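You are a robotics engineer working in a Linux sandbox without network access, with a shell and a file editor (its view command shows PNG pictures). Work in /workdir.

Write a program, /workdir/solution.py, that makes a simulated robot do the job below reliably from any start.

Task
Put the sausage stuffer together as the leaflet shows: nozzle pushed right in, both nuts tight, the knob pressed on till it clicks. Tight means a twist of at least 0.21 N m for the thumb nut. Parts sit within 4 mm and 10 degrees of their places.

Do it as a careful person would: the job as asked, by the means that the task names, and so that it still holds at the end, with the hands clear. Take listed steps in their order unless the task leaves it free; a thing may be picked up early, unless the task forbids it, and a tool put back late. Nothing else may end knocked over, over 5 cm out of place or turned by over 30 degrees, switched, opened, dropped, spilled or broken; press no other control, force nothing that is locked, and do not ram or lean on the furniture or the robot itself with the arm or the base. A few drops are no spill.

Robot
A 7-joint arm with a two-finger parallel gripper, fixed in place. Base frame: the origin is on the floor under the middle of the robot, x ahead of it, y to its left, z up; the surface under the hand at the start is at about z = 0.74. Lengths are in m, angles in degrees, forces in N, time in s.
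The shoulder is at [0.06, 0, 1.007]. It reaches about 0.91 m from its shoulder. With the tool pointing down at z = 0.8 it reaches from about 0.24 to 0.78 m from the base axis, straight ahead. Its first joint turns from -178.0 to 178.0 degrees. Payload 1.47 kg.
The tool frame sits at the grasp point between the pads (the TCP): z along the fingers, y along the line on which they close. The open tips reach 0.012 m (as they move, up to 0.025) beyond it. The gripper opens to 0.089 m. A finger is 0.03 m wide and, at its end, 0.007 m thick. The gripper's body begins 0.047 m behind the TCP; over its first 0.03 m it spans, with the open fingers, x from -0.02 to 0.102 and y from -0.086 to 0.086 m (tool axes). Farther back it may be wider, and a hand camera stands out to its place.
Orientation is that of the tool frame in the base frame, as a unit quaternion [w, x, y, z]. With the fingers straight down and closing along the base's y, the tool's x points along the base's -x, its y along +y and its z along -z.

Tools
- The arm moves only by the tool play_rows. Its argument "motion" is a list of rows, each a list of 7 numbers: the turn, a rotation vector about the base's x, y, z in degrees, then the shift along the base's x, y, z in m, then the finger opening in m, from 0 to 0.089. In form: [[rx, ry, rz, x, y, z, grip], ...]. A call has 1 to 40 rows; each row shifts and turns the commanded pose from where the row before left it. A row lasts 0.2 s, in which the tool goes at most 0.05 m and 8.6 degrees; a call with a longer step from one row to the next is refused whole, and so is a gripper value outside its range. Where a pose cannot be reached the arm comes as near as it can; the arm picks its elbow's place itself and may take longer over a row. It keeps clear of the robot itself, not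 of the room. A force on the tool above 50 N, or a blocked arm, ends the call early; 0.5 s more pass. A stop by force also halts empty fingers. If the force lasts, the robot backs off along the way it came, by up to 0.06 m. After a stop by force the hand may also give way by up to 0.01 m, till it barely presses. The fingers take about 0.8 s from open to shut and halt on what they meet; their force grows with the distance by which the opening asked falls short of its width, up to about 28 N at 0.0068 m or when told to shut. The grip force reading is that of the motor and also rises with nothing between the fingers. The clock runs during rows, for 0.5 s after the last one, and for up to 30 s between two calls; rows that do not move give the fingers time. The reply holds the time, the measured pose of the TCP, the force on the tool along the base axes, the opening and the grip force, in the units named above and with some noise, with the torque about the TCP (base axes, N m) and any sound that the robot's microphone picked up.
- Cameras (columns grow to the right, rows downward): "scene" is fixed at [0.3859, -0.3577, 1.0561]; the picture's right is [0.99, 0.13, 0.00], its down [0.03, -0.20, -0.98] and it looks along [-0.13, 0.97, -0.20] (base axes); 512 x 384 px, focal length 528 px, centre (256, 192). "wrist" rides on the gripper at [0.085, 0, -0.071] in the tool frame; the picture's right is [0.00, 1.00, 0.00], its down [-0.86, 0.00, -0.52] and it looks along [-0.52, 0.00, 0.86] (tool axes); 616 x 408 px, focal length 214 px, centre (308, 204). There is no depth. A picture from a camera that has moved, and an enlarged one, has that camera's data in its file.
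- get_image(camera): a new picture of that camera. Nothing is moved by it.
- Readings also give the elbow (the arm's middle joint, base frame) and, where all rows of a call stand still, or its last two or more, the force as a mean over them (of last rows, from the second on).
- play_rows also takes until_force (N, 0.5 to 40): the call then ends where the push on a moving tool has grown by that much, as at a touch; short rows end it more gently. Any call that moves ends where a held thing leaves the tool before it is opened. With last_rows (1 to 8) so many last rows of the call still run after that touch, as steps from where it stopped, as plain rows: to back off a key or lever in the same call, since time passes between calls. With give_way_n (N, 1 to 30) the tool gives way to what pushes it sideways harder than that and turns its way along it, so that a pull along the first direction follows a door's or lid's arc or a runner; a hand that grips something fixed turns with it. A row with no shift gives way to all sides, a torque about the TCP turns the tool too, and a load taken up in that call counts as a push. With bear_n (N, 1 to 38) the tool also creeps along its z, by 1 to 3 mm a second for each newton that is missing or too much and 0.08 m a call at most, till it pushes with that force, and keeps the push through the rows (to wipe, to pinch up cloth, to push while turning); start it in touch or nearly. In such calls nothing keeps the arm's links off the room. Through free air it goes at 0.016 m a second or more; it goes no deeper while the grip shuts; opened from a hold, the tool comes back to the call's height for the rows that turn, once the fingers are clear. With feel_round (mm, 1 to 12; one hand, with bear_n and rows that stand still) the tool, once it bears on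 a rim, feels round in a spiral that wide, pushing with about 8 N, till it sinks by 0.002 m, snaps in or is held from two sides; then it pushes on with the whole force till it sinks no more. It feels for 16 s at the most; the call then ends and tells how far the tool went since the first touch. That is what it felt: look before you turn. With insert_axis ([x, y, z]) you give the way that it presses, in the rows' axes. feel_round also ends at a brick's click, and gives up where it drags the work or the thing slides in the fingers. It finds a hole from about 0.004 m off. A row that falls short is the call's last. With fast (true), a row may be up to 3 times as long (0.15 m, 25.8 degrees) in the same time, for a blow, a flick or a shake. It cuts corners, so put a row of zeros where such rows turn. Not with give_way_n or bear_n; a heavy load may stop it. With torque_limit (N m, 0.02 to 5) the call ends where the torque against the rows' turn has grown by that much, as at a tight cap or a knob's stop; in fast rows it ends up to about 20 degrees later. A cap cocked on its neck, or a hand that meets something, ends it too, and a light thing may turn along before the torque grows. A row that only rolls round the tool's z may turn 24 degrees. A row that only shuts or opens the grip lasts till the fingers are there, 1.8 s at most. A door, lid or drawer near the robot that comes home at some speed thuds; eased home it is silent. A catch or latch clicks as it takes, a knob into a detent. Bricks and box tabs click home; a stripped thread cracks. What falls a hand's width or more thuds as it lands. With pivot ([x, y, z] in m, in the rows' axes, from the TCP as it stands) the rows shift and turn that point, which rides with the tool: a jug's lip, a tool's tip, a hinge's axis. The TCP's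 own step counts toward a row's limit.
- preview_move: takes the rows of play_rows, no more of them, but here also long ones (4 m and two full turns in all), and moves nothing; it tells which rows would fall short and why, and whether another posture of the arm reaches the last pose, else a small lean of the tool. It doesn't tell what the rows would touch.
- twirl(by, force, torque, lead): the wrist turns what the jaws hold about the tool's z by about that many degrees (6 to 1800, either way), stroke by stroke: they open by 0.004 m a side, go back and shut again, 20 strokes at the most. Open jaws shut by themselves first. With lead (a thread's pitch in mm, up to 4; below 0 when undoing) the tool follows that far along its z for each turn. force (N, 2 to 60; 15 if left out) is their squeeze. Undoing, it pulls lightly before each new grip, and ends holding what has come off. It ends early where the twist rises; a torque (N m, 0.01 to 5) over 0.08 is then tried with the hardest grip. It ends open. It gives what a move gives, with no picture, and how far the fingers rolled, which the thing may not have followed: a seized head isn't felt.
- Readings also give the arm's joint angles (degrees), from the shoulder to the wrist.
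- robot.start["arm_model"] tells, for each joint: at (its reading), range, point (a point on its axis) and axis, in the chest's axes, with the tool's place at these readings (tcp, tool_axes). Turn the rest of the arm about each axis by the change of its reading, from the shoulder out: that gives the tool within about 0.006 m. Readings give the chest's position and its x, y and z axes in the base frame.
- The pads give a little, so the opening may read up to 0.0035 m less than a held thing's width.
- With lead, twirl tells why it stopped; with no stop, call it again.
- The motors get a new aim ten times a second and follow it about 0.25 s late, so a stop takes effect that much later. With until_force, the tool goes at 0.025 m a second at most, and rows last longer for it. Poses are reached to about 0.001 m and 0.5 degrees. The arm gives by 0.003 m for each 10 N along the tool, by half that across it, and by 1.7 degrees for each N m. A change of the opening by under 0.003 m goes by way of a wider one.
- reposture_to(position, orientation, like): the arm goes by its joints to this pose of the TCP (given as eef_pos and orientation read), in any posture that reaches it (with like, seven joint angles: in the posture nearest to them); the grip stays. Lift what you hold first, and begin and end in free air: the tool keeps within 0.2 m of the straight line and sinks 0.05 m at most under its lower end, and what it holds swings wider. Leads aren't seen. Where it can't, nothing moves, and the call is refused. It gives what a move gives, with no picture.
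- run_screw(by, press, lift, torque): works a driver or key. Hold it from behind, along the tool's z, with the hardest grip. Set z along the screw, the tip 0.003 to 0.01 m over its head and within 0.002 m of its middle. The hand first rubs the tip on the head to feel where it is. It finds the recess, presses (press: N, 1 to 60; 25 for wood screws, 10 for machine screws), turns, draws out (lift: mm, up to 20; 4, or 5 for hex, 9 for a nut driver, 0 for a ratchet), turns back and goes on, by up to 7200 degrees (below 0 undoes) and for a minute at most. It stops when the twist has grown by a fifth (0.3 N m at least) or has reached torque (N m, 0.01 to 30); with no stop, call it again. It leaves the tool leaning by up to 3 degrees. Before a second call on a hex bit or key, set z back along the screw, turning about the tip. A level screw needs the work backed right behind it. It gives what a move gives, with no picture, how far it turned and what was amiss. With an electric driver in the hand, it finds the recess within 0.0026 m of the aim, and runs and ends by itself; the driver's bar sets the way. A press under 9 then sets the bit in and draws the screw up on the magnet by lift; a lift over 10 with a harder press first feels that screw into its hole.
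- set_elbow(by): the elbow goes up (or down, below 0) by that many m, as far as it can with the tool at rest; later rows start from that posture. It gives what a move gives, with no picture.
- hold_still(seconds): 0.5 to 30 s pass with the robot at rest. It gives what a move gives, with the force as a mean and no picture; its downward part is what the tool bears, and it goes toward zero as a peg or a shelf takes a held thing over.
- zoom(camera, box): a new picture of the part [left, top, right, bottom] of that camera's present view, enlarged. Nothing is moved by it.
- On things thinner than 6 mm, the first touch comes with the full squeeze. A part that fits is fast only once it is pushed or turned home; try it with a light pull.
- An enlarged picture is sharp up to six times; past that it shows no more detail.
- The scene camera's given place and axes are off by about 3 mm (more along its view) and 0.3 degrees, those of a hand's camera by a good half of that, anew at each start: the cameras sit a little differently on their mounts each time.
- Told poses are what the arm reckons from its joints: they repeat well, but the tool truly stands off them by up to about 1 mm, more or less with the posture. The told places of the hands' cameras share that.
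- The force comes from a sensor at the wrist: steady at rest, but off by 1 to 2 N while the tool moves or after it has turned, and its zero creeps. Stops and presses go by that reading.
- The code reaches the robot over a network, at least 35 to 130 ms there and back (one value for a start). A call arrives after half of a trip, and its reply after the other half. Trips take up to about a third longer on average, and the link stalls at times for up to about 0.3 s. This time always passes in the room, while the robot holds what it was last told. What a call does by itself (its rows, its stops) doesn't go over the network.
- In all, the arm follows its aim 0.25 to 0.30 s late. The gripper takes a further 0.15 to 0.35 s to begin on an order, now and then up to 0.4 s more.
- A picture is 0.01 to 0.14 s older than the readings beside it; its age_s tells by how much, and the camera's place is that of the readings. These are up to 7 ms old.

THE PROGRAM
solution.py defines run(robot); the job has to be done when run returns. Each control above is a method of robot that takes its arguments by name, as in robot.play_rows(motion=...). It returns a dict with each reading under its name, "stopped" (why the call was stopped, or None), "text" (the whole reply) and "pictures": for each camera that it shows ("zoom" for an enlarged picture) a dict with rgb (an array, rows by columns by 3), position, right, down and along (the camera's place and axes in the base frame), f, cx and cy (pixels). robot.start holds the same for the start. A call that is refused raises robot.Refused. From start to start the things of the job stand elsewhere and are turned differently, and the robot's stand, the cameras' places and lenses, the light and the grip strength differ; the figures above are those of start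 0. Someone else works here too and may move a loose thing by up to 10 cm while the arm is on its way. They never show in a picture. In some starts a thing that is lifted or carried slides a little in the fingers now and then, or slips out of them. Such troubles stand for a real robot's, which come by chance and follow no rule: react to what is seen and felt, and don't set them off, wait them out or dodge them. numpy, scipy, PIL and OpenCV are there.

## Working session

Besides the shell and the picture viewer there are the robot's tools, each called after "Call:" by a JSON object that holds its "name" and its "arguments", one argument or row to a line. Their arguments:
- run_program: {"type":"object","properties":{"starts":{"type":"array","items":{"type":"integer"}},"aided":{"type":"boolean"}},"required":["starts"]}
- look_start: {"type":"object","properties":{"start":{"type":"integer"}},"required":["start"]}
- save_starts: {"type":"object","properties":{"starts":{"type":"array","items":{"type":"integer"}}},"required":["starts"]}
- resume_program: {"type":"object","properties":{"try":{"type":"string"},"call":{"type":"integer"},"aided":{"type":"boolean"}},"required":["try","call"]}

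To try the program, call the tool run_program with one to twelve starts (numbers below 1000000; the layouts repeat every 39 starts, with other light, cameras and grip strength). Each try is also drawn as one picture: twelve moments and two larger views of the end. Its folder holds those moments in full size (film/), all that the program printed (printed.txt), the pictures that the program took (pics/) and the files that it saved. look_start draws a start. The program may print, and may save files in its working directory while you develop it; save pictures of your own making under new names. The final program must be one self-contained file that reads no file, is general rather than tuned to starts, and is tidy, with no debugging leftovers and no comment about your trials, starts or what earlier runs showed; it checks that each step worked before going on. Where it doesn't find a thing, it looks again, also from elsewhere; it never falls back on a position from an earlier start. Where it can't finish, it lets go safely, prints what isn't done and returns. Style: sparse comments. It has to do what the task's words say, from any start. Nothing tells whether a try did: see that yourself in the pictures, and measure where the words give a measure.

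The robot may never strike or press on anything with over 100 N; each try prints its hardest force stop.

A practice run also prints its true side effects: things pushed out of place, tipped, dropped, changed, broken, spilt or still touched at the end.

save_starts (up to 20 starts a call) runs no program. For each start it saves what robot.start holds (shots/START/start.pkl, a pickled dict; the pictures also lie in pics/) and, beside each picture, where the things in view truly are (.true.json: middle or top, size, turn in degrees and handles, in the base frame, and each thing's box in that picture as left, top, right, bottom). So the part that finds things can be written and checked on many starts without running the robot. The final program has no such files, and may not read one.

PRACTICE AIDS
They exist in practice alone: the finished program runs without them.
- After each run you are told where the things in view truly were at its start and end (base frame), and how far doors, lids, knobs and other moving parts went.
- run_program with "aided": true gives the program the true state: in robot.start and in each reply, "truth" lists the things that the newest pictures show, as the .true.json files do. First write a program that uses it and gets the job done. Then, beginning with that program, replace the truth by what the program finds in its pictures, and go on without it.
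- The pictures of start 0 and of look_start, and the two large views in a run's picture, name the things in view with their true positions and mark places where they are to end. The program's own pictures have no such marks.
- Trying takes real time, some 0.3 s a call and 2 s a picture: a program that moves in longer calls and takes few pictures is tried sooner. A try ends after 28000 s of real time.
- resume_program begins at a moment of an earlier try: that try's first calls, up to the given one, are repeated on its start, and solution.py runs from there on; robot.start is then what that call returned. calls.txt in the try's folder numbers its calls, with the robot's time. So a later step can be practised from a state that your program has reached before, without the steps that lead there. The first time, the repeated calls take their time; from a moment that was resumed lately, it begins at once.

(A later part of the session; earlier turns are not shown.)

Call:
{"name": "run_program", "arguments": {
  "starts": [3,17,13,18,21,22,9,11],
  "aided": true
}}

```text
start 3: the program ran to its end; ended at 925 s after 293 calls; force stops 0; side effects: none; picture: runs/019_start3/film.png
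truly, at the start (base frame, m): stuffer barrel middle [0.258, 0.671, 0.809], turned 76.0 degrees; stuffer nozzle middle [0.16, 0.739, 0.771], turned -45.0 degrees; stuffer piston middle [0.595, 0.26, 0.837], turned -133.0 degrees; stuffer crossbar middle [0.584, 0.447, 0.76], turned -154.0 degrees; stop ring middle [0.398, 0.367, 0.763], turned -92.0 degrees; thumb nut middle [0.404, 0.287, 0.754], turned 119.0 degrees; thumb nut middle [0.508, 0.359, 0.763], turned 122.0 degrees; palm knob middle [0.488, 0.231, 0.771], turned -66.0 degrees; long blue board middle [0.361, 0.559, 0.756], turned -45.0 degrees; stuffer frame middle [0.382, 0.58, 0.83], turned -45.0 degrees
truly, at the end (base frame, m): stuffer barrel middle [0.374, 0.571, 0.823], turned -45.0 degrees; stuffer nozzle middle [0.328, 0.524, 0.784], turned -43.0 degrees; stuffer piston middle [0.382, 0.579, 0.856], turned -87.0 degrees; stuffer crossbar middle [0.382, 0.579, 0.885], turned -45.0 degrees; stop ring middle [0.382, 0.579, 0.901], turned -64.0 degrees; thumb nut middle [0.336, 0.625, 0.901], turned 169.0 degrees; thumb nut middle [0.427, 0.534, 0.901], turned 112.0 degrees; palm knob middle [0.382, 0.579, 0.943], turned -67.0 degrees; stuffer frame middle [0.382, 0.58, 0.83], turned -45.0 degrees; long blue board middle [0.361, 0.559, 0.756], turned -45.0 degrees; sausage stuffer leaflet middle [0.551, 0.749, 0.873], turned -45.0 degrees
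trying again: the barrel is not where it was
trying again: the second nut is out of the fingers
trying again: the part slipped out of the fingers
The stuffer is put together.

start 17: the program ran to its end; ended at 844 s after 285 calls; force stops 0; side effects: none; picture: runs/019_start17/film.png
truly, at the start (base frame, m): stuffer barrel middle [0.474, 0.235, 0.809], turned -65.0 degrees; stuffer nozzle middle [0.386, 0.36, 0.771], turned -90.0 degrees; stuffer piston middle [0.348, 0.252, 0.837], turned 119.0 degrees; stuffer crossbar middle [0.367, -0.242, 0.76], turned 108.0 degrees; stop ring middle [0.239, 0.228, 0.751], turned -87.0 degrees; thumb nut middle [0.294, 0.033, 0.763], turned -50.0 degrees; thumb nut middle [0.239, -0.142, 0.754], turned 68.0 degrees; palm knob middle [0.251, -0.231, 0.771], turned -76.0 degrees; stuffer frame middle [0.43, 0.09, 0.83], turned -90.0 degrees; sausage stuffer leaflet middle [0.68, 0.088, 0.873], turned -90.0 degrees; long blue board middle [0.4, 0.09, 0.756], turned -90.0 degrees
truly, at the end (base frame, m): stuffer barrel middle [0.418, 0.09, 0.823], turned -89.0 degrees; stuffer nozzle middle [0.352, 0.089, 0.784], turned -88.0 degrees; stuffer piston middle [0.429, 0.09, 0.856], turned 90.0 degrees; stuffer crossbar middle [0.43, 0.09, 0.885], turned 90.0 degrees; stop ring middle [0.429, 0.09, 0.901], turned 139.0 degrees; thumb nut middle [0.43, 0.026, 0.901], turned -75.0 degrees; thumb nut middle [0.43, 0.154, 0.901], turned 140.0 degrees; palm knob middle [0.429, 0.09, 0.943], turned 0.0 degrees; stuffer frame middle [0.43, 0.09, 0.83], turned -90.0 degrees; long blue board middle [0.4, 0.09, 0.756], turned -90.0 degrees; sausage stuffer leaflet middle [0.68, 0.088, 0.873], turned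 -90.0 degrees
The stuffer is put together.

start 13: the program ran to its end; ended at 461 s after 177 calls; force stops 0; side effects: none; picture: runs/019_start13/film.png
truly, at the start (base frame, m): stuffer barrel middle [0.275, 0.608, 0.809], turned -20.0 degrees; stuffer nozzle middle [0.124, 0.634, 0.771], turned -45.0 degrees; stuffer piston middle [0.444, 0.287, 0.837], turned 57.0 degrees; stuffer crossbar middle [0.609, 0.282, 0.76], turned -43.0 degrees; stop ring middle [0.471, 0.421, 0.763], turned -91.0 degrees; thumb nut middle [0.291, 0.361, 0.763], turned -84.0 degrees; thumb nut middle [0.403, 0.231, 0.763], turned 66.0 degrees; palm knob middle [0.515, 0.214, 0.771], turned -33.0 degrees
truly, at the end (base frame, m): stuffer barrel middle [0.338, 0.463, 0.823], turned -40.0 degrees; stuffer nozzle middle [0.296, 0.413, 0.784], turned -38.0 degrees; stuffer piston middle [0.345, 0.473, 0.856], turned 76.0 degrees; stuffer crossbar middle [0.344, 0.473, 0.897], turned -43.0 degrees; stop ring middle [0.471, 0.421, 0.763], turned -91.0 degrees; thumb nut middle [0.291, 0.361, 0.763], turned -84.0 degrees; thumb nut middle [0.403, 0.231, 0.763], turned 66.0 degrees; palm knob middle [0.515, 0.214, 0.771], turned -33.0 degrees; stuffer frame middle [0.344, 0.473, 0.83], turned -44.0 degrees; long blue board middle [0.325, 0.453, 0.756], turned -45.0 degrees; sausage stuffer leaflet middle [0.577, 0.599, 0.873], turned -45.0 degrees
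trying again: the crossbar is stuck
trying again: the crossbar cannot be reached
trying again: the crossbar cannot be reached
trying again: the crossbar cannot be reached
trying again: the crossbar cannot be reached
trying again: the crossbar cannot be reached
Stopped: a step went wrong too often. Not done: crossbar on the posts, first nut tight, second nut tight, stop ring on the rod, knob clicked on

start 18: the program ran to its end; ended at 1184 s after 438 calls; force stops 0; side effects: none; picture: runs/019_start18/film.png
truly, at the start (base frame, m): stuffer barrel middle [0.34, 0.17, 0.809], turned -154.0 degrees; stuffer nozzle middle [0.436, 0.46, 0.771], turned -90.0 degrees; stuffer piston middle [0.571, 0.042, 0.837], turned -90.0 degrees; stuffer crossbar middle [0.506, -0.081, 0.76], turned 66.0 degrees; stop ring middle [0.496, 0.074, 0.763], turned -8.0 degrees; thumb nut middle [0.358, 0.045, 0.763], turned 149.0 degrees; thumb nut middle [0.285, -0.014, 0.754], turned 102.0 degrees; palm knob middle [0.312, -0.086, 0.771], turned 57.0 degrees
truly, at the end (base frame, m): stuffer barrel middle [0.469, 0.19, 0.823], turned -89.0 degrees; stuffer nozzle middle [0.403, 0.189, 0.784], turned -88.0 degrees; stuffer piston middle [0.48, 0.19, 0.856], turned -75.0 degrees; stuffer crossbar middle [0.48, 0.19, 0.885], turned 90.0 degrees; stop ring middle [0.496, 0.074, 0.763], turned -8.0 degrees; thumb nut middle [0.48, 0.126, 0.901], turned 136.0 degrees; thumb nut middle [0.48, 0.254, 0.901], turned -88.0 degrees; palm knob middle [0.359, -0.138, 0.771], turned 57.0 degrees; stuffer frame middle [0.48, 0.19, 0.83], turned -90.0 degrees; long blue board middle [0.45, 0.19, 0.756], turned -90.0 degrees; sausage stuffer leaflet middle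 [0.728, 0.191, 0.873], turned -90.0 degrees
trying again: the barrel does not sit right
trying again: the nozzle does not keep still
trying again: the nozzle does not keep still
trying again: the part slipped out of the fingers
trying again: the fingers met something on the way to the stop ring
trying again: the fingers met something on the way to the stop ring
trying again: the fingers met something on the way to the stop ring
trying again: the fingers met something on the way to the stop ring
trying again: the fingers met something on the way to the stop ring
trying again: the fingers met something on the way to the stop ring
Stopped: a step went wrong too often. Not done: stop ring on the rod, knob clicked on

start 21: the program ran to its end; ended at 816 s after 261 calls; force stops 0; side effects: none; picture: runs/019_start21/film.png
truly, at the start (base frame, m): stuffer barrel middle [0.344, 0.175, 0.809], turned 17.0 degrees; stuffer nozzle middle [0.436, 0.31, 0.771], turned -90.0 degrees; stuffer piston middle [0.576, -0.091, 0.837], turned -63.0 degrees; stuffer crossbar middle [0.378, 0.028, 0.76], turned 84.0 degrees; stop ring middle [0.586, -0.001, 0.763], turned -131.0 degrees; thumb nut middle [0.401, -0.175, 0.763], turned 164.0 degrees; thumb nut middle [0.324, -0.229, 0.763], turned -77.0 degrees; palm knob middle [0.399, -0.299, 0.771], turned 101.0 degrees; stuffer frame middle [0.48, 0.04, 0.83], turned -90.0 degrees; long blue board middle [0.45, 0.04, 0.756], turned -90.0 degrees
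truly, at the end (base frame, m): stuffer barrel middle [0.469, 0.04, 0.823], turned -90.0 degrees; stuffer nozzle middle [0.403, 0.04, 0.784], turned -89.0 degrees; stuffer piston middle [0.48, 0.04, 0.856], turned -48.0 degrees; stuffer crossbar middle [0.481, 0.04, 0.885], turned 90.0 degrees; stop ring middle [0.481, 0.04, 0.901], turned -101.0 degrees; thumb nut middle [0.48, 0.104, 0.901], turned -172.0 degrees; thumb nut middle [0.48, -0.024, 0.901], turned -63.0 degrees; palm knob middle [0.48, 0.04, 0.943], turned 145.0 degrees; stuffer frame middle [0.48, 0.04, 0.83], turned -90.0 degrees; long blue board middle [0.45, 0.04, 0.756], turned -90.0 degrees; sausage stuffer leaflet middle [0.733, 0.008, 0.873], turned -90.0 degrees
trying again: the barrel does not sit right
The stuffer is put together.

start 22: the program ran to its end; ended at 773 s after 245 calls; force stops 0; side effects: none; picture: runs/019_start22/film.png
truly, at the start (base frame, m): stuffer barrel middle [0.24, 0.643, 0.809], turned -20.0 degrees; stuffer nozzle middle [0.089, 0.669, 0.771], turned -45.0 degrees; stuffer piston middle [0.309, 0.272, 0.837], turned -153.0 degrees; stuffer crossbar middle [0.206, 0.424, 0.76], turned -22.0 degrees; stop ring middle [0.04, 0.541, 0.763], turned -155.0 degrees; thumb nut middle [0.4, 0.262, 0.763], turned -71.0 degrees; thumb nut middle [0.448, 0.202, 0.763], turned -63.0 degrees; palm knob middle [0.495, 0.157, 0.771], turned 134.0 degrees; long blue board middle [0.29, 0.488, 0.756], turned -45.0 degrees; stuffer frame middle [0.311, 0.509, 0.83], turned -45.0 degrees
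truly, at the end (base frame, m): stuffer barrel middle [0.303, 0.501, 0.823], turned -45.0 degrees; stuffer nozzle middle [0.257, 0.454, 0.784], turned -43.0 degrees; stuffer piston middle [0.311, 0.509, 0.856], turned -138.0 degrees; stuffer crossbar middle [0.311, 0.509, 0.885], turned -45.0 degrees; stop ring middle [0.311, 0.509, 0.901], turned 175.0 degrees; thumb nut middle [0.266, 0.554, 0.901], turned -63.0 degrees; thumb nut middle [0.356, 0.464, 0.901], turned -43.0 degrees; palm knob middle [0.311, 0.509, 0.943], turned 179.0 degrees; stuffer frame middle [0.311, 0.509, 0.83], turned -45.0 degrees; long blue board middle [0.29, 0.488, 0.756], turned -45.0 degrees; sausage stuffer leaflet middle [0.481, 0.679, 0.873], turned -45.0 degrees
The stuffer is put together.

start 9: the program ran to its end; ended at 819 s after 270 calls; force stops 0; side effects: none; picture: runs/019_start9/film.png
truly, at the start (base frame, m): stuffer barrel middle [0.24, 0.572, 0.809], turned -20.0 degrees; stuffer nozzle middle [0.089, 0.598, 0.771], turned -45.0 degrees; stuffer piston middle [0.206, 0.308, 0.837], turned -148.0 degrees; stuffer crossbar middle [0.474, 0.332, 0.76], turned 76.0 degrees; stop ring middle [0.245, 0.35, 0.763], turned 147.0 degrees; thumb nut middle [0.26, 0.247, 0.763], turned 176.0 degrees; thumb nut middle [0.359, 0.226, 0.763], turned -3.0 degrees; palm knob middle [0.411, 0.093, 0.771], turned -50.0 degrees; stuffer frame middle [0.311, 0.438, 0.83], turned -45.0 degrees; long blue board middle [0.29, 0.417, 0.756], turned -45.0 degrees; sausage stuffer leaflet middle [0.481, 0.608, 0.873], turned -45.0 degrees
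truly, at the end (base frame, m): stuffer barrel middle [0.303, 0.43, 0.823], turned -45.0 degrees; stuffer nozzle middle [0.256, 0.383, 0.784], turned -44.0 degrees; stuffer piston middle [0.311, 0.439, 0.856], turned -134.0 degrees; stuffer crossbar middle [0.312, 0.438, 0.885], turned 134.0 degrees; stop ring middle [0.312, 0.439, 0.901], turned -174.0 degrees; thumb nut middle [0.356, 0.393, 0.901], turned 149.0 degrees; thumb nut middle [0.266, 0.484, 0.901], turned -3.0 degrees; palm knob middle [0.311, 0.439, 0.943], turned -7.0 degrees; stuffer frame middle [0.311, 0.438, 0.83], turned -45.0 degrees; long blue board middle [0.29, 0.417, 0.756], turned -45.0 degrees; sausage stuffer leaflet middle [0.481, 0.608, 0.873], turned -45.0 degrees
The stuffer is put together.

start 11: the program ran to its end; ended at 840 s after 288 calls; force stops 0; side effects: none; picture: runs/019_start11/film.png
truly, at the start (base frame, m): stuffer barrel middle [0.295, 0.167, 0.809], turned -85.0 degrees; stuffer nozzle middle [0.386, 0.36, 0.771], turned -90.0 degrees; stuffer piston middle [0.454, -0.067, 0.837], turned -170.0 degrees; stuffer crossbar middle [0.453, -0.225, 0.76], turned 150.0 degrees; stop ring middle [0.253, 0.028, 0.763], turned 90.0 degrees; thumb nut middle [0.3, -0.092, 0.763], turned 107.0 degrees; thumb nut middle [0.32, -0.161, 0.763], turned 6.0 degrees; palm knob middle [0.298, -0.252, 0.771], turned 30.0 degrees; stuffer frame middle [0.43, 0.09, 0.83], turned -90.0 degrees; long blue board middle [0.4, 0.09, 0.756], turned -90.0 degrees
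truly, at the end (base frame, m): stuffer barrel middle [0.418, 0.09, 0.823], turned -90.0 degrees; stuffer nozzle middle [0.352, 0.09, 0.784], turned -88.0 degrees; stuffer piston middle [0.431, 0.09, 0.856], turned -140.0 degrees; stuffer crossbar middle [0.43, 0.09, 0.885], turned -90.0 degrees; stop ring middle [0.431, 0.091, 0.901], turned 86.0 degrees; thumb nut middle [0.43, 0.154, 0.901], turned 131.0 degrees; thumb nut middle [0.43, 0.026, 0.901], turned 13.0 degrees; palm knob middle [0.431, 0.09, 0.943], turned 90.0 degrees; stuffer frame middle [0.43, 0.09, 0.83], turned -90.0 degrees; long blue board middle [0.4, 0.09, 0.756], turned -90.0 degrees; sausage stuffer leaflet middle [0.68, 0.078, 0.873], turned -91.0 degrees
trying again: the barrel does not sit right
trying again: the part slipped out of the fingers
trying again: the stop ring is not where it was
The stuffer is put together.
```

```bash
cd /workdir && grep -n "STEP" runs/019_start13/log.txt; awk '/STEP crossbar/{f=1} f' runs/019_start13/log.txt | cut -c1-260 | head -70
```

```text
1:STEP barrel in the frame
68:STEP nozzle pushed in
110:STEP piston in the barrel
147:STEP crossbar on the posts
STEP crossbar on the posts
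  #93 go<travel<take t=226/334 p=[0.6092, 0.2822, 0.8095] F=[-0.4, 0.1, -0.7] g=0.0501 q=[0, 45, 36, 88, -29, 58, -93] 
  #94 pic wrist f=361 look<refit<take
   @ crossbar refit 0.97 moved 0.9 c=[608.8 282.5 760.5] tilt=0.0 yaw=136.6 ERR=[-0.2  0.5  0.5] true tilt=0 yaw=-43.0
  #95 pic wrist f=214 look<check_surroundings<take
  #96 take<carry<bring t=228/338 p=[0.6091, 0.283, 0.8098] F=[-0.8, -0.1, -0.7] g=0.0501 q=[0, 45, 36, 88, -29, 58, -92] 
  #97 feel<take<carry t=230/339 p=[0.6093, 0.2825, 0.7811] F=[0.2, 0.4, -0.2] g=0.0501 q=[1, 47, 34, 88, -31, 54, -92] 
  #98 grip<take<carry t=232/343 p=[0.6094, 0.2826, 0.7813] F=[0.0, 0.3, -0.3] g=0.03 q=[1, 47, 34, 88, -31, 54, -92] 
  #99 pic wrist f=283 look<look_at_load<take
   @ crossbar gripped, 109 edges c=[609.1 282.8 760.5] tilt=0.2 yaw=136.6 ERR=[ 0.1  0.8 -0.5] true tilt=0 yaw=-43.0
  #100 nudge<lift<carry t=234/348 p=[0.6093, 0.2829, 0.8116] F=[-0.4, 0.1, -1.6] g=0.03 q=[0, 45, 36, 88, -29, 58, -93] 
  #101 pic wrist f=283 look<look_at_load<check_hold
   hold crossbar 0.95 [-0.  0.  0.] [-0. -0.  0.]
   @ crossbar held c=[609.  283.1 790.8] tilt=0.2 yaw=136.6 ERR=[-0.   0.1 -0.2] true tilt=0 yaw=-43.0
  #102 go<travel<insert t=240/359 p=[0.3468, 0.4745, 0.9818] F=[0.2, 0.2, -1.5] g=0.03 q=[17, 23, 51, 94, -18, 72, -64] 
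  #103 pic wrist f=283 look<look_at_load<check_hold
   hold crossbar 0.7 [-0. -0. -0.] [0. 0. 0.]
   @ crossbar held c=[346.6 474.7 961. ] tilt=0.2 yaw=135.0 ERR=[-0.4  0.7 -0. ] true tilt=0 yaw=-45.0
  #104 pic wrist f=345 look<insert<carry
   @ frame assembly 0.00 0.00 c=[346.1 474.1 830.5] tilt=0.0 yaw=-43.4 ERR=[-0.9  0.1  0.5] true tilt=0 yaw=-45.0
   @ frame as base c=[346.1 474.1 830.5] tilt=0.0 yaw=-43.5 ERR=[-0.9  0.1  0.5] true tilt=0 yaw=-45.0
  #105 place_exactly<insert<carry t=241/362 p=[0.3465, 0.4743, 0.9707] F=[0.2, 0.1, -1.6] g=0.03 q=[17, 23, 51, 96, -19, 70, -65] 
  #106 feel<slide_in<insert t=247/374 p=[0.3467, 0.4741, 0.9241] F=[-0.1, 1.8, -2.7] g=0.03 q=[18, 26, 49, 100, -21, 64, -63] stopped in row 26: the force on the tool changed by as much as was ask
   short crossbar 17.8
  #107 slide_in<insert<carry t=256/397 p=[0.3469, 0.4733, 0.9171] F=[0.0, 1.5, -1.2] g=0.03 q=[16, 25, 49, 102, -20, 61, -64] stopped in row 2: it sank and bears again, or is held from two sides;  the tool went since the first touch: [0.0004, -0.0011, -0.0061]
  #108 feel<slide_in<insert t=257/400 p=[0.347, 0.4733, 0.9171] F=[0.0, -0.3, 0.1] g=0.03 q=[16, 25, 49, 102, -20, 61, -64] stopped in row 3: the force on the tool changed by as much as was aske
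   short crossbar 10.8
  #109 slide_in<insert<carry t=264/418 p=[0.3453, 0.4721, 0.9156] F=[-0.4, 0.2, -2.0] g=0.03 q=[15, 24, 50, 104, -20, 59, -66] stopped in row 2: it sank and bears again, or is held from two sides;  the tool went since the first touch: [-0.0015, -0.0012, -0.001
  #110 feel<slide_in<insert t=265/421 p=[0.3454, 0.4721, 0.9157] F=[-0.7, -1.0, -0.2] g=0.03 q=[15, 24, 50, 104, -19, 59, -66] stopped in row 3: the force on the tool changed by as much as was aske
   short crossbar 9.4
  #111 pic wrist f=283 look<look_at_load<check_hold
   hold crossbar 0.6 [-0.1 -8.8  0.4] [-0.7 -0.1 -0.2]
   @ crossbar held c=[344.7 473.4 895. ] tilt=7.1 yaw=136.5 ERR=[-0.3  0.4 -1. ] true tilt=8 yaw=-44.0
  #112 feel<lift<insert t=267/426 p=[0.3453, 0.472, 0.916] F=[-0.7, -0.4, -2.9] g=0.03 q=[15, 24, 50, 104, -19, 59, -66] stopped in row 3: the force on the tool changed by as much as was aske
  #113 feel<lift<carry t=268/430 p=[0.3448, 0.4719, 0.9169] F=[-2.6, -2.0, -1.3] g=0.03 q=[15, 24, 50, 104, -19, 59, -66] stopped in row 3: the force on the tool changed by as much as was aske
  #114 feel<withdraw<attempt t=269/433 p=[0.3449, 0.472, 0.9169] F=[-2.8, -2.7, -0.6] g=0.03 q=[15, 24, 50, 104, -19, 59, -66] stopped in row 2: the force on the tool changed by as much as was aske
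  #115 grip<withdraw<attempt t=272/436 p=[0.3449, 0.472, 0.917] F=[0.2, 0.0, 0.4] g=0.0417 q=[15, 24, 50, 104, -19, 59, -66] 
  #116 nudge<withdraw<attempt t=274/438 p=[0.3455, 0.4722, 1.057] F=[-0.1, 0.0, 0.1] g=0.0417 q=[16, 19, 52, 86, -14, 80, -69] 
  #117 go<travel<overlook t=278/440 p=[0.4749, 0.246, 1.0501] F=[0.6, -0.1, 0.4] g=0.0417 q=[-8, -13, 34, 119, 14, 58, -25] 
  #118 pic wrist f=323 look<locate<attempt
  #119 go<travel<overlook t=282/444 p=[0.2981, 0.4228, 1.0498] F=[1.0, -0.1, 0.2] g=0.0417 q=[0, -19, 55, 118, 15, 59, 5] 
  #120 pic wrist f=324 look<locate<attempt
  #121 go<travel<overlook t=286/448 p=[0.1216, 0.5999, 1.05] F=[1.0, -0.5, 0.4] g=0.0417 q=[-42, -29, 114, 86, 19, 68, 28] 
  #122 pic wrist f=323 look<locate<attempt
   @ crossbar candidate 0.47 c=[377.6 484.6 774.5] tilt=0.0 yaw=136.4 ERR=[  33.6   11.6 -122.5] true tilt=8 yaw=-43.0
  #123 go<travel<views_round t=291/455 p=[0.1226, 0.6003, 1.0601] F=[1.0, -0.3, 0.2] g=0.0417 q=[-64, -38, 124, 63, 30, 93, 24] 
  #124 repose<travel<views_round t=295/457 p=[0.1199, 0.6002, 1.0599] F=[0.7, -0.7, 0.0] g=0.0417 q=[83, 27, 2, 65, -1, 88, 40] 
  #125 go<travel<views_round t=299/461 p=[0.3786, 0.4843, 0.9839] F=[0.9, 0.1, 0.5] g=0.0417 q=[67, 21, -13, 87, 5, 72, 76] 
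  #126 grip<views_round<study t=301/462 p=[0.3784, 0.4844, 0.984] F=[0.7, -0.1, 0.2] g=0.0876 q=[67, 21, -13, 87, 5, 72, 76] 
  #127 pic wrist f=548 look<views_round<study
  #128 go<travel<views_round t=307/467 p=[0.3784, 0.4847, 0.9836] F=[0.3, -0.1, 0.0] g=0.0876 q=[53, 21, 5, 87, -2, 72, -79] 
  #129 pic wrist f=676 look<views_round<study
   free fit 0.1 10.1
   @ crossbar studied 0.59 c=[374.4 492.9 775.4] tilt=10.1 yaw=136.9 ERR=[  30.4   19.9 -121.6] true tilt=8 yaw=-43.0
  #130 nudge<withdraw<attempt t=310/472 p=[0.3782, 0.484, 1.0589] F=[0.1, 0.0, 0.0] g=0.0876 q=[52, 21, 6, 74, -2, 84, -79] 
  #131 go<travel<overlook t=314/475 p=[0.472, 0.247, 1.0503] F=[0.8, 0.1, 0.2] g=0.0876 q=[36, -11, -6, 120, 3, 57, -17] 
  #132 pic wrist f=325 look<locate<attempt
  #133 go<travel<overlook t=318/479 p=[0.2962, 0.4239, 1.0499] F=[0.7, -0.3, 0.3] g=0.0876 q=[46, -10, 16, 118, -2, 57, 17] 
  #134 pic wrist f=324 look<locate<attempt
  #135 go<travel<overlook t=322/483 p=[0.1196, 0.6009, 1.0504] F=[0.4, -0.1, 0.5] g=0.0876 q=[67, 17, 25, 86, -19, 68, 51] 
  #136 pic wrist f=324 look<locate<attempt
   @ crossbar candidate 0.48 c=[362.9 499.  774.5] tilt=0.0 yaw=136.5 ERR=[  18.9   26.  -122.5] true tilt=8 yaw=-43.0
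  #137 go<travel<views_round t=329/491 p=[0.3641, 0.4987, 0.9841] F=[1.0, 0.3, 0.2] g=0.0876 q=[50, 22, 10, 85, -4, 73, 82] 
  #138 pic wrist f=541 look<views_round<study
  #139 go<travel<views_round t=335/497 p=[0.3639, 0.4993, 0.9842] F=[0.1, -0.1, -0.1] g=0.0876 q=[32, 25, 34, 85, -14, 74, -72] 
  #140 pic wrist f=659 look<views_round<study
   @ crossbar studied 0.53 c=[372.  492.4 781.5] tilt=149.2 yaw=-43.9 ERR=[  28.    19.4 -115.5] true tilt=8 yaw=-43.0
  #141 nudge<withdraw<attempt t=367/552 p=[0.3638, 0.4992, 1.0594] F=[0.3, 0.1, 0.3] g=0.0876 q=[35, 26, 34, 72, -14, 86, -72] 
  #142 go<travel<overlook t=371/556 p=[0.4745, 0.2474, 1.0503] F=[0.7, -0.5, 0.5] g=0.0876 q=[10, -11, 18, 119, 9, 58, -22] 
  #143 pic wrist f=323 look<locate<attempt
```

View /workdir/runs/019_start13/film.png

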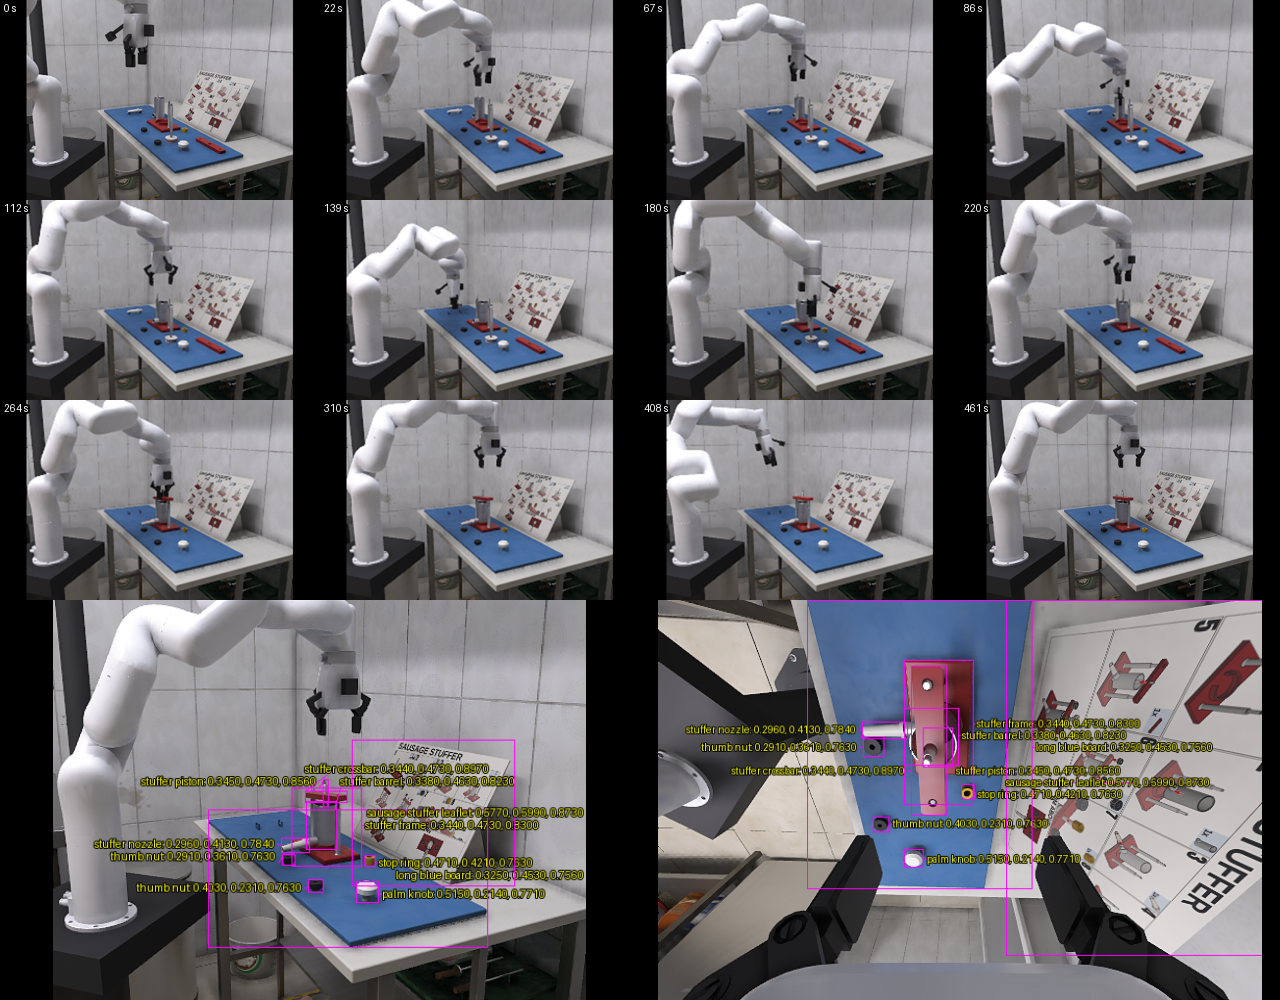

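```bash
cd /workdir && grep -n "STEP" runs/019_start18/log.txt; sed -n 1,175p runs/019_start18/log.txt | grep -v "pic wrist" | cut -c1-200 | tail -n +25
```

```text
1:STEP barrel in the frame
116:STEP nozzle pushed in
179:STEP piston in the barrel
216:STEP crossbar on the posts
254:STEP first nut tight
306:STEP second nut tight
527:STEP stop ring on the rod
   @ knob studied 0.94 c=[312.2 -85.7 771. ] tilt=0.0 yaw=0.0 ERR=[0.2 0.3 0. ] true tilt=0 yaw=57.0
   @ stop ring candidate 0.89 c=[496.4  74.  762.9] tilt=0.0 yaw=-0.0 ERR=[ 0.4  0.  -0.1] true tilt=0 yaw=-8.0
   @ first nut candidate 0.89 c=[358.9  45.  763. ] tilt=0.0 yaw=-0.0 ERR=[0.9 0.  0. ] true tilt=0 yaw=149.0
   @ second nut candidate 0.45 c=[283.1 -10.7 752.4] tilt=43.9 yaw=56.6 ERR=[-1.9  3.3 -1.6] true tilt=90 yaw=102.0
  #26 go<travel<views_round t=108/189 p=[0.2832, -0.0105, 0.975] F=[-0.5, 0.0, 0.5] g=0.0888 q=[2, -54, -4, 156, -3, 77, 83] 
  #28 go<travel<views_round t=114/194 p=[0.2834, -0.0108, 0.975] F=[-0.6, 0.3, -0.3] g=0.0888 q=[47, -67, -34, 154, -31, 89, -44] 
   @ second nut studied 0.66 c=[285.5 -13.4 755.3] tilt=89.9 yaw=-78.2 ERR=[0.5 0.6 1.3] true tilt=90 yaw=102.0
  #30 go<travel<take t=119/200 p=[0.3455, 0.1586, 0.9002] F=[-0.6, 0.3, 0.3] g=0.078 q=[62, -27, -32, 150, -18, 54, -16] 
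   @ barrel refit 0.60 moved 0.5 c=[341. 170. 809.] tilt=0.0 yaw=-154.6 ERR=[ 1.  0. -0.] true tilt=0 yaw=-154.0
  #33 take<carry<bring t=121/203 p=[0.346, 0.1589, 0.9005] F=[-1.0, 0.4, -0.1] g=0.078 q=[62, -27, -32, 150, -18, 54, -17] 
  #34 feel<take<carry t=124/207 p=[0.3464, 0.1594, 0.8453] F=[0.0, -0.2, 0.2] g=0.078 q=[63, -19, -35, 155, -16, 42, -18] 
  #35 grip<take<carry t=126/210 p=[0.3463, 0.1596, 0.8455] F=[-0.1, -0.5, 0.1] g=0.0575 q=[65, -19, -37, 155, -18, 42, -17] 
   @ barrel gripped, 107 edges c=[341.4 169.8 809. ] tilt=0.0 yaw=-154.6 ERR=[ 1.4 -0.2 -0. ] true tilt=0 yaw=-154.0
  #37 nudge<lift<carry t=128/214 p=[0.3463, 0.1594, 0.8754] F=[0.0, 0.1, -1.9] g=0.0575 q=[64, -24, -35, 153, -18, 49, -17] 
   hold barrel 0.82 [-0.  0. -0.] [-0. -0.  0.]
   @ barrel held c=[341.4 169.6 838.9] tilt=0.0 yaw=-154.6 ERR=[ 1.4  0.6 -0.1] true tilt=0 yaw=-154.0
  #39 go<travel<insert t=131/219 p=[0.4815, 0.1896, 0.8884] F=[0.0, -0.1, -2.0] g=0.0575 q=[74, 6, -50, 126, 6, 50, -104] 
   hold barrel 0.74 [-0.  0. -0.] [-0.  0.  0.]
   @ barrel held c=[470.1 189.4 851.9] tilt=0.3 yaw=-90.2 ERR=[ 1.1  0.4 -0.1] true tilt=0 yaw=-90.0
   @ frame assembly 0.77 0.38 c=[480.5 190.1 830.5] tilt=0.0 yaw=-89.8 ERR=[0.5 0.1 0.5] true tilt=0 yaw=-90.0
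   @ frame as base c=[480.5 190.1 830.5] tilt=0.0 yaw=-89.8 ERR=[0.5 0.1 0.5] true tilt=0 yaw=-90.0
  #42 place_exactly<insert<carry t=133/222 p=[0.4808, 0.1897, 0.8774] F=[0.3, 0.0, -1.9] g=0.0573 q=[77, 9, -54, 126, 9, 49, -107] 
  #43 feel<slide_in<insert t=134/224 p=[0.4809, 0.1902, 0.8706] F=[-0.3, -0.2, -2.1] g=0.0573 q=[76, 10, -53, 127, 10, 48, -108] stopped in row 6: the force on the tool changed by as much as was aske
   short barrel 11.1
  #44 slide_in<insert<carry t=138/231 p=[0.4799, 0.1898, 0.8599] F=[-0.1, 0.1, -0.1] g=0.0573 q=[75, 10, -52, 128, 12, 46, -108] stopped in row 2: it sank and bears again, or is held from two sides;  
  #45 feel<slide_in<insert t=139/235 p=[0.4798, 0.1897, 0.86] F=[0.4, 0.8, -2.4] g=0.0573 q=[75, 10, -52, 128, 11, 45, -108] stopped in row 3: the force on the tool changed by as much as was aske
   short barrel 0.5
  #46 grip<release<carry t=140/237 p=[0.4799, 0.1898, 0.8601] F=[0.1, 0.4, 0.1] g=0.0741 q=[75, 10, -52, 128, 11, 46, -108] 
  #47 nudge<release<carry t=142/238 p=[0.4803, 0.1897, 0.9116] F=[-0.1, 0.1, 0.2] g=0.0741 q=[76, 3, -53, 125, 3, 53, -102] 
  #48 go<travel<views_round t=144/240 p=[0.4696, 0.19, 0.9749] F=[0.0, -0.3, -0.2] g=0.0741 q=[76, -6, -50, 120, -5, 64, -106] 
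  #49 grip<views_round<verify t=145/241 p=[0.4694, 0.1903, 0.9749] F=[-0.1, 0.4, -0.4] g=0.0881 q=[76, -6, -50, 120, -5, 64, -106] 
  #51 go<travel<views_round t=152/246 p=[0.4694, 0.1901, 0.975] F=[-0.3, -0.1, -0.1] g=0.0881 q=[64, -5, -38, 120, -3, 64, 112] 
   @ frame assembly 0.65 0.77 c=[480.4 190.2 830.5] tilt=0.0 yaw=-90.1 ERR=[0.4 0.2 0.5] true tilt=0 yaw=-90.0
   verify barrel [ 0.1 -0.   3.5] [ 0.1 -0.6 -1.3] 0.69
   @ barrel verified c=[469.2 188.8 821.7] tilt=0.1 yaw=-86.6 ERR=[ 1.2 -0.2 -1.3] true tilt=0 yaw=-86.0
  #53 nudge<withdraw<attempt t=154/249 p=[0.4692, 0.19, 1.06] F=[-0.5, 0.0, -0.1] g=0.0881 q=[63, -7, -36, 108, -4, 78, 113] 
  #54 go<travel<take t=157/251 p=[0.4804, 0.1893, 0.9152] F=[-0.3, 0.1, -0.2] g=0.078 q=[60, 6, -33, 119, -6, 60, 121] 
   @ barrel refit 0.76 moved 0.6 c=[469.6 188.4 821.7] tilt=0.1 yaw=-86.7 ERR=[ 1.6 -0.6 -1.3] true tilt=0 yaw=-86.0
  #57 take<carry<bring t=159/254 p=[0.4804, 0.1893, 0.9154] F=[-0.3, 0.0, -0.2] g=0.078 q=[60, 6, -33, 119, -6, 60, 121] 
  #58 feel<take<carry t=162/256 p=[0.4811, 0.1892, 0.858] F=[0.6, 0.4, 0.1] g=0.078 q=[65, 13, -38, 123, -1, 51, 118] 
  #59 grip<take<carry t=164/259 p=[0.4806, 0.1891, 0.8576] F=[0.4, -0.1, 0.5] g=0.0573 q=[65, 13, -38, 123, -1, 51, 118] 
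   @ barrel gripped, 107 edges c=[469.2 188.4 821.7] tilt=0.1 yaw=-86.7 ERR=[ 1.2 -0.6 -1.3] true tilt=0 yaw=-86.0
  #61 feel<lift<carry t=167/264 p=[0.4811, 0.1892, 0.8882] F=[-0.2, 0.0, -2.2] g=0.0573 q=[65, 9, -39, 121, -4, 56, 119] 
   hold barrel 0.82 [-0. -0.  0.] [-0.  0.  0.]
   @ barrel held c=[469.7 188.5 852.3] tilt=0.1 yaw=-86.7 ERR=[ 0.7 -0.5 -1.7] true tilt=0 yaw=-86.0
  #63 go<travel<insert t=168/267 p=[0.4806, 0.1906, 0.8878] F=[-0.3, -0.1, -2.4] g=0.0573 q=[65, 10, -39, 121, -3, 57, 122] 
   hold barrel 0.84 [-0. -0.  0.] [0. 0. 0.]
   @ barrel held c=[469.2 190.6 851.9] tilt=0.1 yaw=-90.0 ERR=[ 1.2 -0.4 -1.1] true tilt=0 yaw=-89.0
   @ frame assembly 0.82 0.40 c=[480.4 189.7 830.5] tilt=0.0 yaw=-90.0 ERR=[ 0.4 -0.3  0.5] true tilt=0 yaw=-90.0
   @ frame as base c=[480.4 189.7 830.5] tilt=0.0 yaw=-90.0 ERR=[ 0.4 -0.3  0.5] true tilt=0 yaw=-90.0
  #66 place_exactly<insert<carry t=169/270 p=[0.48, 0.1895, 0.8764] F=[-0.2, 0.0, -2.4] g=0.0573 q=[65, 11, -38, 122, -2, 55, 122] 
  #67 feel<slide_in<insert t=172/273 p=[0.4809, 0.1901, 0.8578] F=[-0.1, -0.1, -1.8] g=0.0573 q=[64, 13, -38, 123, -1, 52, 121] stopped in row 12: the force on the tool changed by as much as was ask
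   short barrel -1.1
  #68 grip<release<carry t=174/275 p=[0.481, 0.1902, 0.858] F=[0.0, -0.2, 0.2] g=0.078 q=[64, 13, -38, 123, -1, 52, 121] 
  #69 nudge<release<carry t=176/277 p=[0.4805, 0.19, 0.9103] F=[-0.1, 0.1, 0.0] g=0.078 q=[65, 7, -38, 119, -4, 60, 123] 
  #70 go<travel<views_round t=177/278 p=[0.4691, 0.19, 0.9748] F=[0.1, 0.0, 0.2] g=0.078 q=[64, -5, -38, 120, -4, 64, 113] 
  #71 grip<views_round<verify t=179/279 p=[0.4691, 0.1901, 0.9748] F=[0.1, 0.0, 0.1] g=0.0881 q=[64, -5, -38, 120, -4, 64, 113] 
  #73 go<travel<views_round t=186/285 p=[0.4695, 0.1901, 0.9749] F=[0.2, -0.1, -0.2] g=0.0881 q=[78, -6, -52, 120, -5, 64, -106] 
   @ frame assembly 0.67 0.77 c=[480.4 190.2 830.5] tilt=0.0 yaw=-90.0 ERR=[0.4 0.2 0.5] true tilt=0 yaw=-90.0
   verify barrel [0.1 0.1 0.2] [ 0.3  0.2 -1.4] 0.71
   @ barrel verified c=[469.5 190.2 821.6] tilt=0.2 yaw=-89.8 ERR=[ 0.5  0.2 -1.4] true tilt=0 yaw=-89.0
   @ barrel seated c=[469.5 190.1 823. ] tilt=0.0 yaw=-90.1 ERR=[0.5 0.1 0. ] true tilt=0 yaw=-89.0
STEP nozzle pushed in
  #75 go<travel<take t=192/291 p=[0.4299, 0.4583, 0.8289] F=[0.1, 0.1, -0.4] g=0.0352 q=[78, 36, -33, 96, 23, 54, -143] 
   @ nozzle refit 0.88 moved 1.4 c=[435.8 459.5 770.6] tilt=90.0 yaw=-90.1 ERR=[-0.2 -0.5 -0.4] true tilt=90 yaw=-90.0
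  #78 go<travel<take t=195/295 p=[0.4296, 0.4593, 0.8299] F=[0.3, -0.1, 0.0] g=0.0352 q=[84, 33, -35, 104, 15, 43, -136] 
   @ nozzle refit 0.86 moved 0.6 c=[436.4 459.8 770.7] tilt=90.4 yaw=-90.0 ERR=[ 0.4 -0.2 -0.3] true tilt=90 yaw=-90.0
  #80 go<travel<take t=198/298 p=[0.4305, 0.4588, 0.8277] F=[0.4, -0.4, -0.4] g=0.0352 q=[78, 36, -32, 96, 23, 54, -143] 
   @ nozzle refit 0.87 moved 0.8 c=[435.8 459.5 771.2] tilt=89.9 yaw=-90.1 ERR=[-0.2 -0.5  0.2] true tilt=90 yaw=-90.0
  #82 go<travel<take t=201/301 p=[0.4293, 0.4591, 0.8309] F=[0.8, 0.0, 0.1] g=0.0352 q=[84, 33, -35, 104, 15, 43, -136] 
   @ nozzle refit 0.82 moved 0.6 c=[436.1 459.8 770.7] tilt=90.3 yaw=-90.1 ERR=[ 0.1 -0.2 -0.3] true tilt=90 yaw=-90.0
  #84 nudge<withdraw<attempt t=205/305 p=[0.4289, 0.4589, 1.056] F=[0.2, -0.3, -0.2] g=0.0352 q=[86, 21, -41, 82, 7, 75, -133] 
  #85 go<travel<take t=208/307 p=[0.4301, 0.4592, 0.8282] F=[0.5, 0.0, -0.2] g=0.0352 q=[78, 36, -33, 96, 24, 54, -143] 
   @ nozzle refit 0.88 moved 0.4 c=[435.8 459.5 770.5] tilt=89.7 yaw=-90.1 ERR=[-0.2 -0.5 -0.5] true tilt=90 yaw=-90.0
  #88 go<travel<take t=211/311 p=[0.43, 0.4587, 0.8301] F=[0.7, 0.1, -0.2] g=0.0352 q=[85, 33, -36, 104, 16, 43, -136] 
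   @ nozzle refit 0.90 moved 0.5 c=[436.4 459.4 770.5] tilt=90.5 yaw=-90.1 ERR=[ 0.4 -0.6 -0.5] true tilt=90 yaw=-90.0
  #90 go<travel<take t=214/314 p=[0.4304, 0.4586, 0.8283] F=[0.2, -0.1, -0.1] g=0.0352 q=[78, 36, -33, 96, 24, 55, -144] 
   @ nozzle refit 0.87 moved 0.8 c=[435.7 459.4 770.8] tilt=89.7 yaw=-90.1 ERR=[-0.3 -0.6 -0.2] true tilt=90 yaw=-90.0
  #92 go<travel<take t=217/317 p=[0.4292, 0.459, 0.8309] F=[0.5, 0.0, -0.5] g=0.0352 q=[85, 33, -36, 104, 16, 43, -136] 
   @ nozzle refit 0.81 moved 0.6 c=[436.  459.8 770.7] tilt=90.5 yaw=-90.2 ERR=[ 0.  -0.2 -0.3] true tilt=90 yaw=-90.0
  #94 nudge<withdraw<attempt t=221/320 p=[0.4288, 0.4589, 1.0564] F=[0.5, 0.0, -0.3] g=0.0352 q=[87, 22, -42, 82, 7, 75, -133] 
  #95 go<travel<take t=224/323 p=[0.4302, 0.4591, 0.8293] F=[0.4, 0.3, -0.2] g=0.0352 q=[79, 37, -34, 96, 24, 55, -144] 
   @ nozzle refit 0.81 moved 1.3 c=[434.9 459.3 771.1] tilt=89.8 yaw=-90.1 ERR=[-1.1 -0.7  0.1] true tilt=90 yaw=-90.0
  #98 take<carry<bring t=225/326 p=[0.4295, 0.4593, 0.83] F=[0.3, 0.0, 0.0] g=0.0292 q=[79, 36, -34, 96, 24, 55, -143] 
  #99 feel<take<carry t=228/327 p=[0.4299, 0.4589, 0.7837] F=[0.3, -0.1, 0.2] g=0.0292 q=[77, 40, -30, 97, 26, 50, -144] 
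  #100 grip<take<carry t=230/329 p=[0.4296, 0.4594, 0.7839] F=[-0.3, 1.3, 0.2] g=0.0189 q=[77, 40, -30, 97, 26, 50, -145] 
   @ nozzle gripped, 68 edges c=[434.9 459.4 771.1] tilt=89.8 yaw=-90.2 ERR=[-1.1 -0.6  0.1] true tilt=90 yaw=-90.0
  #102 nudge<lift<carry t=232/333 p=[0.429, 0.4589, 0.8129] F=[0.0, -0.1, -0.2] g=0.0189 q=[78, 38, -33, 97, 25, 53, -144] 
   hold nozzle 1.0 [ 0.  0. -0.] [ 0.  0. -0.]
   @ nozzle held c=[434.3 458.8 800.1] tilt=89.8 yaw=-90.3 ERR=[-0.7 -0.2  0.1] true tilt=90 yaw=-90.0
  #104 go<travel<insert t=238/340 p=[0.3648, 0.1902, 0.8023] F=[-0.3, 0.0, 0.0] g=0.0189 q=[84, -4, -53, 151, -6, 32, -143] 
   hold nozzle 0.99 [0. 0. 0.] [ 0.  0. -0.]
   @ nozzle held c=[370.1 190.1 789.5] tilt=89.8 yaw=-90.3 ERR=[-0.9  0.1 -0.5] true tilt=90 yaw=-90.0
   @ frame assembly 0.00 0.00 c=[480.2 189.2 830.5] tilt=0.0 yaw=-90.0 ERR=[ 0.2 -0.8  0.5] true tilt=0 yaw=-90.0
   @ barrel as base c=[469.2 189.1 823. ] tilt=0.0 yaw=-90.1 ERR=[ 0.2 -0.9  0. ] true tilt=0 yaw=-89.0
  #107 place_exactly<insert<carry t=239/344 p=[0.3759, 0.1891, 0.8028] F=[-0.1, -0.2, -0.1] g=0.0189 q=[84, -2, -54, 149, -2, 32, -147] 
  #108 place_exactly<insert<carry t=240/345 p=[0.3756, 0.1893, 0.8017] F=[0.1, 0.0, -0.2] g=0.0189 q=[84, -1, -54, 149, -2, 32, -147] 
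  #109 feel<slide_in<insert t=246/355 p=[0.3981, 0.1892, 0.8006] F=[0.2, 0.0, -1.2] g=0.0189 q=[82, 4, -52, 145, 7, 33, -156] stopped in row 27: the force on the tool changed by as much as was ask
   short nozzle -0.1
  #110 grip<release<carry t=247/356 p=[0.398, 0.1894, 0.8016] F=[-0.1, -0.2, -0.2] g=0.0391 q=[82, 4, -53, 146, 6, 32, -155] 
  #111 nudge<release<carry t=249/358 p=[0.3983, 0.1899, 0.839] F=[0.1, -0.1, 0.2] g=0.0391 q=[81, -5, -52, 144, -6, 40, -146] 
  #112 go<travel<views_round t=252/360 p=[0.4101, 0.1895, 0.9753] F=[-0.5, -0.5, 0.0] g=0.0391 q=[70, -18, -38, 130, -12, 65, -99] 
  #113 grip<views_round<verify t=254/362 p=[0.4101, 0.1894, 0.9752] F=[-0.4, -0.3, -0.1] g=0.0876 q=[70, -18, -38, 130, -12, 65, -99] 
  #115 go<travel<views_round t=260/368 p=[0.4104, 0.1893, 0.9755] F=[-0.8, -0.1, 0.0] g=0.0876 q=[40, -14, -12, 130, -2, 64, 112] 
```

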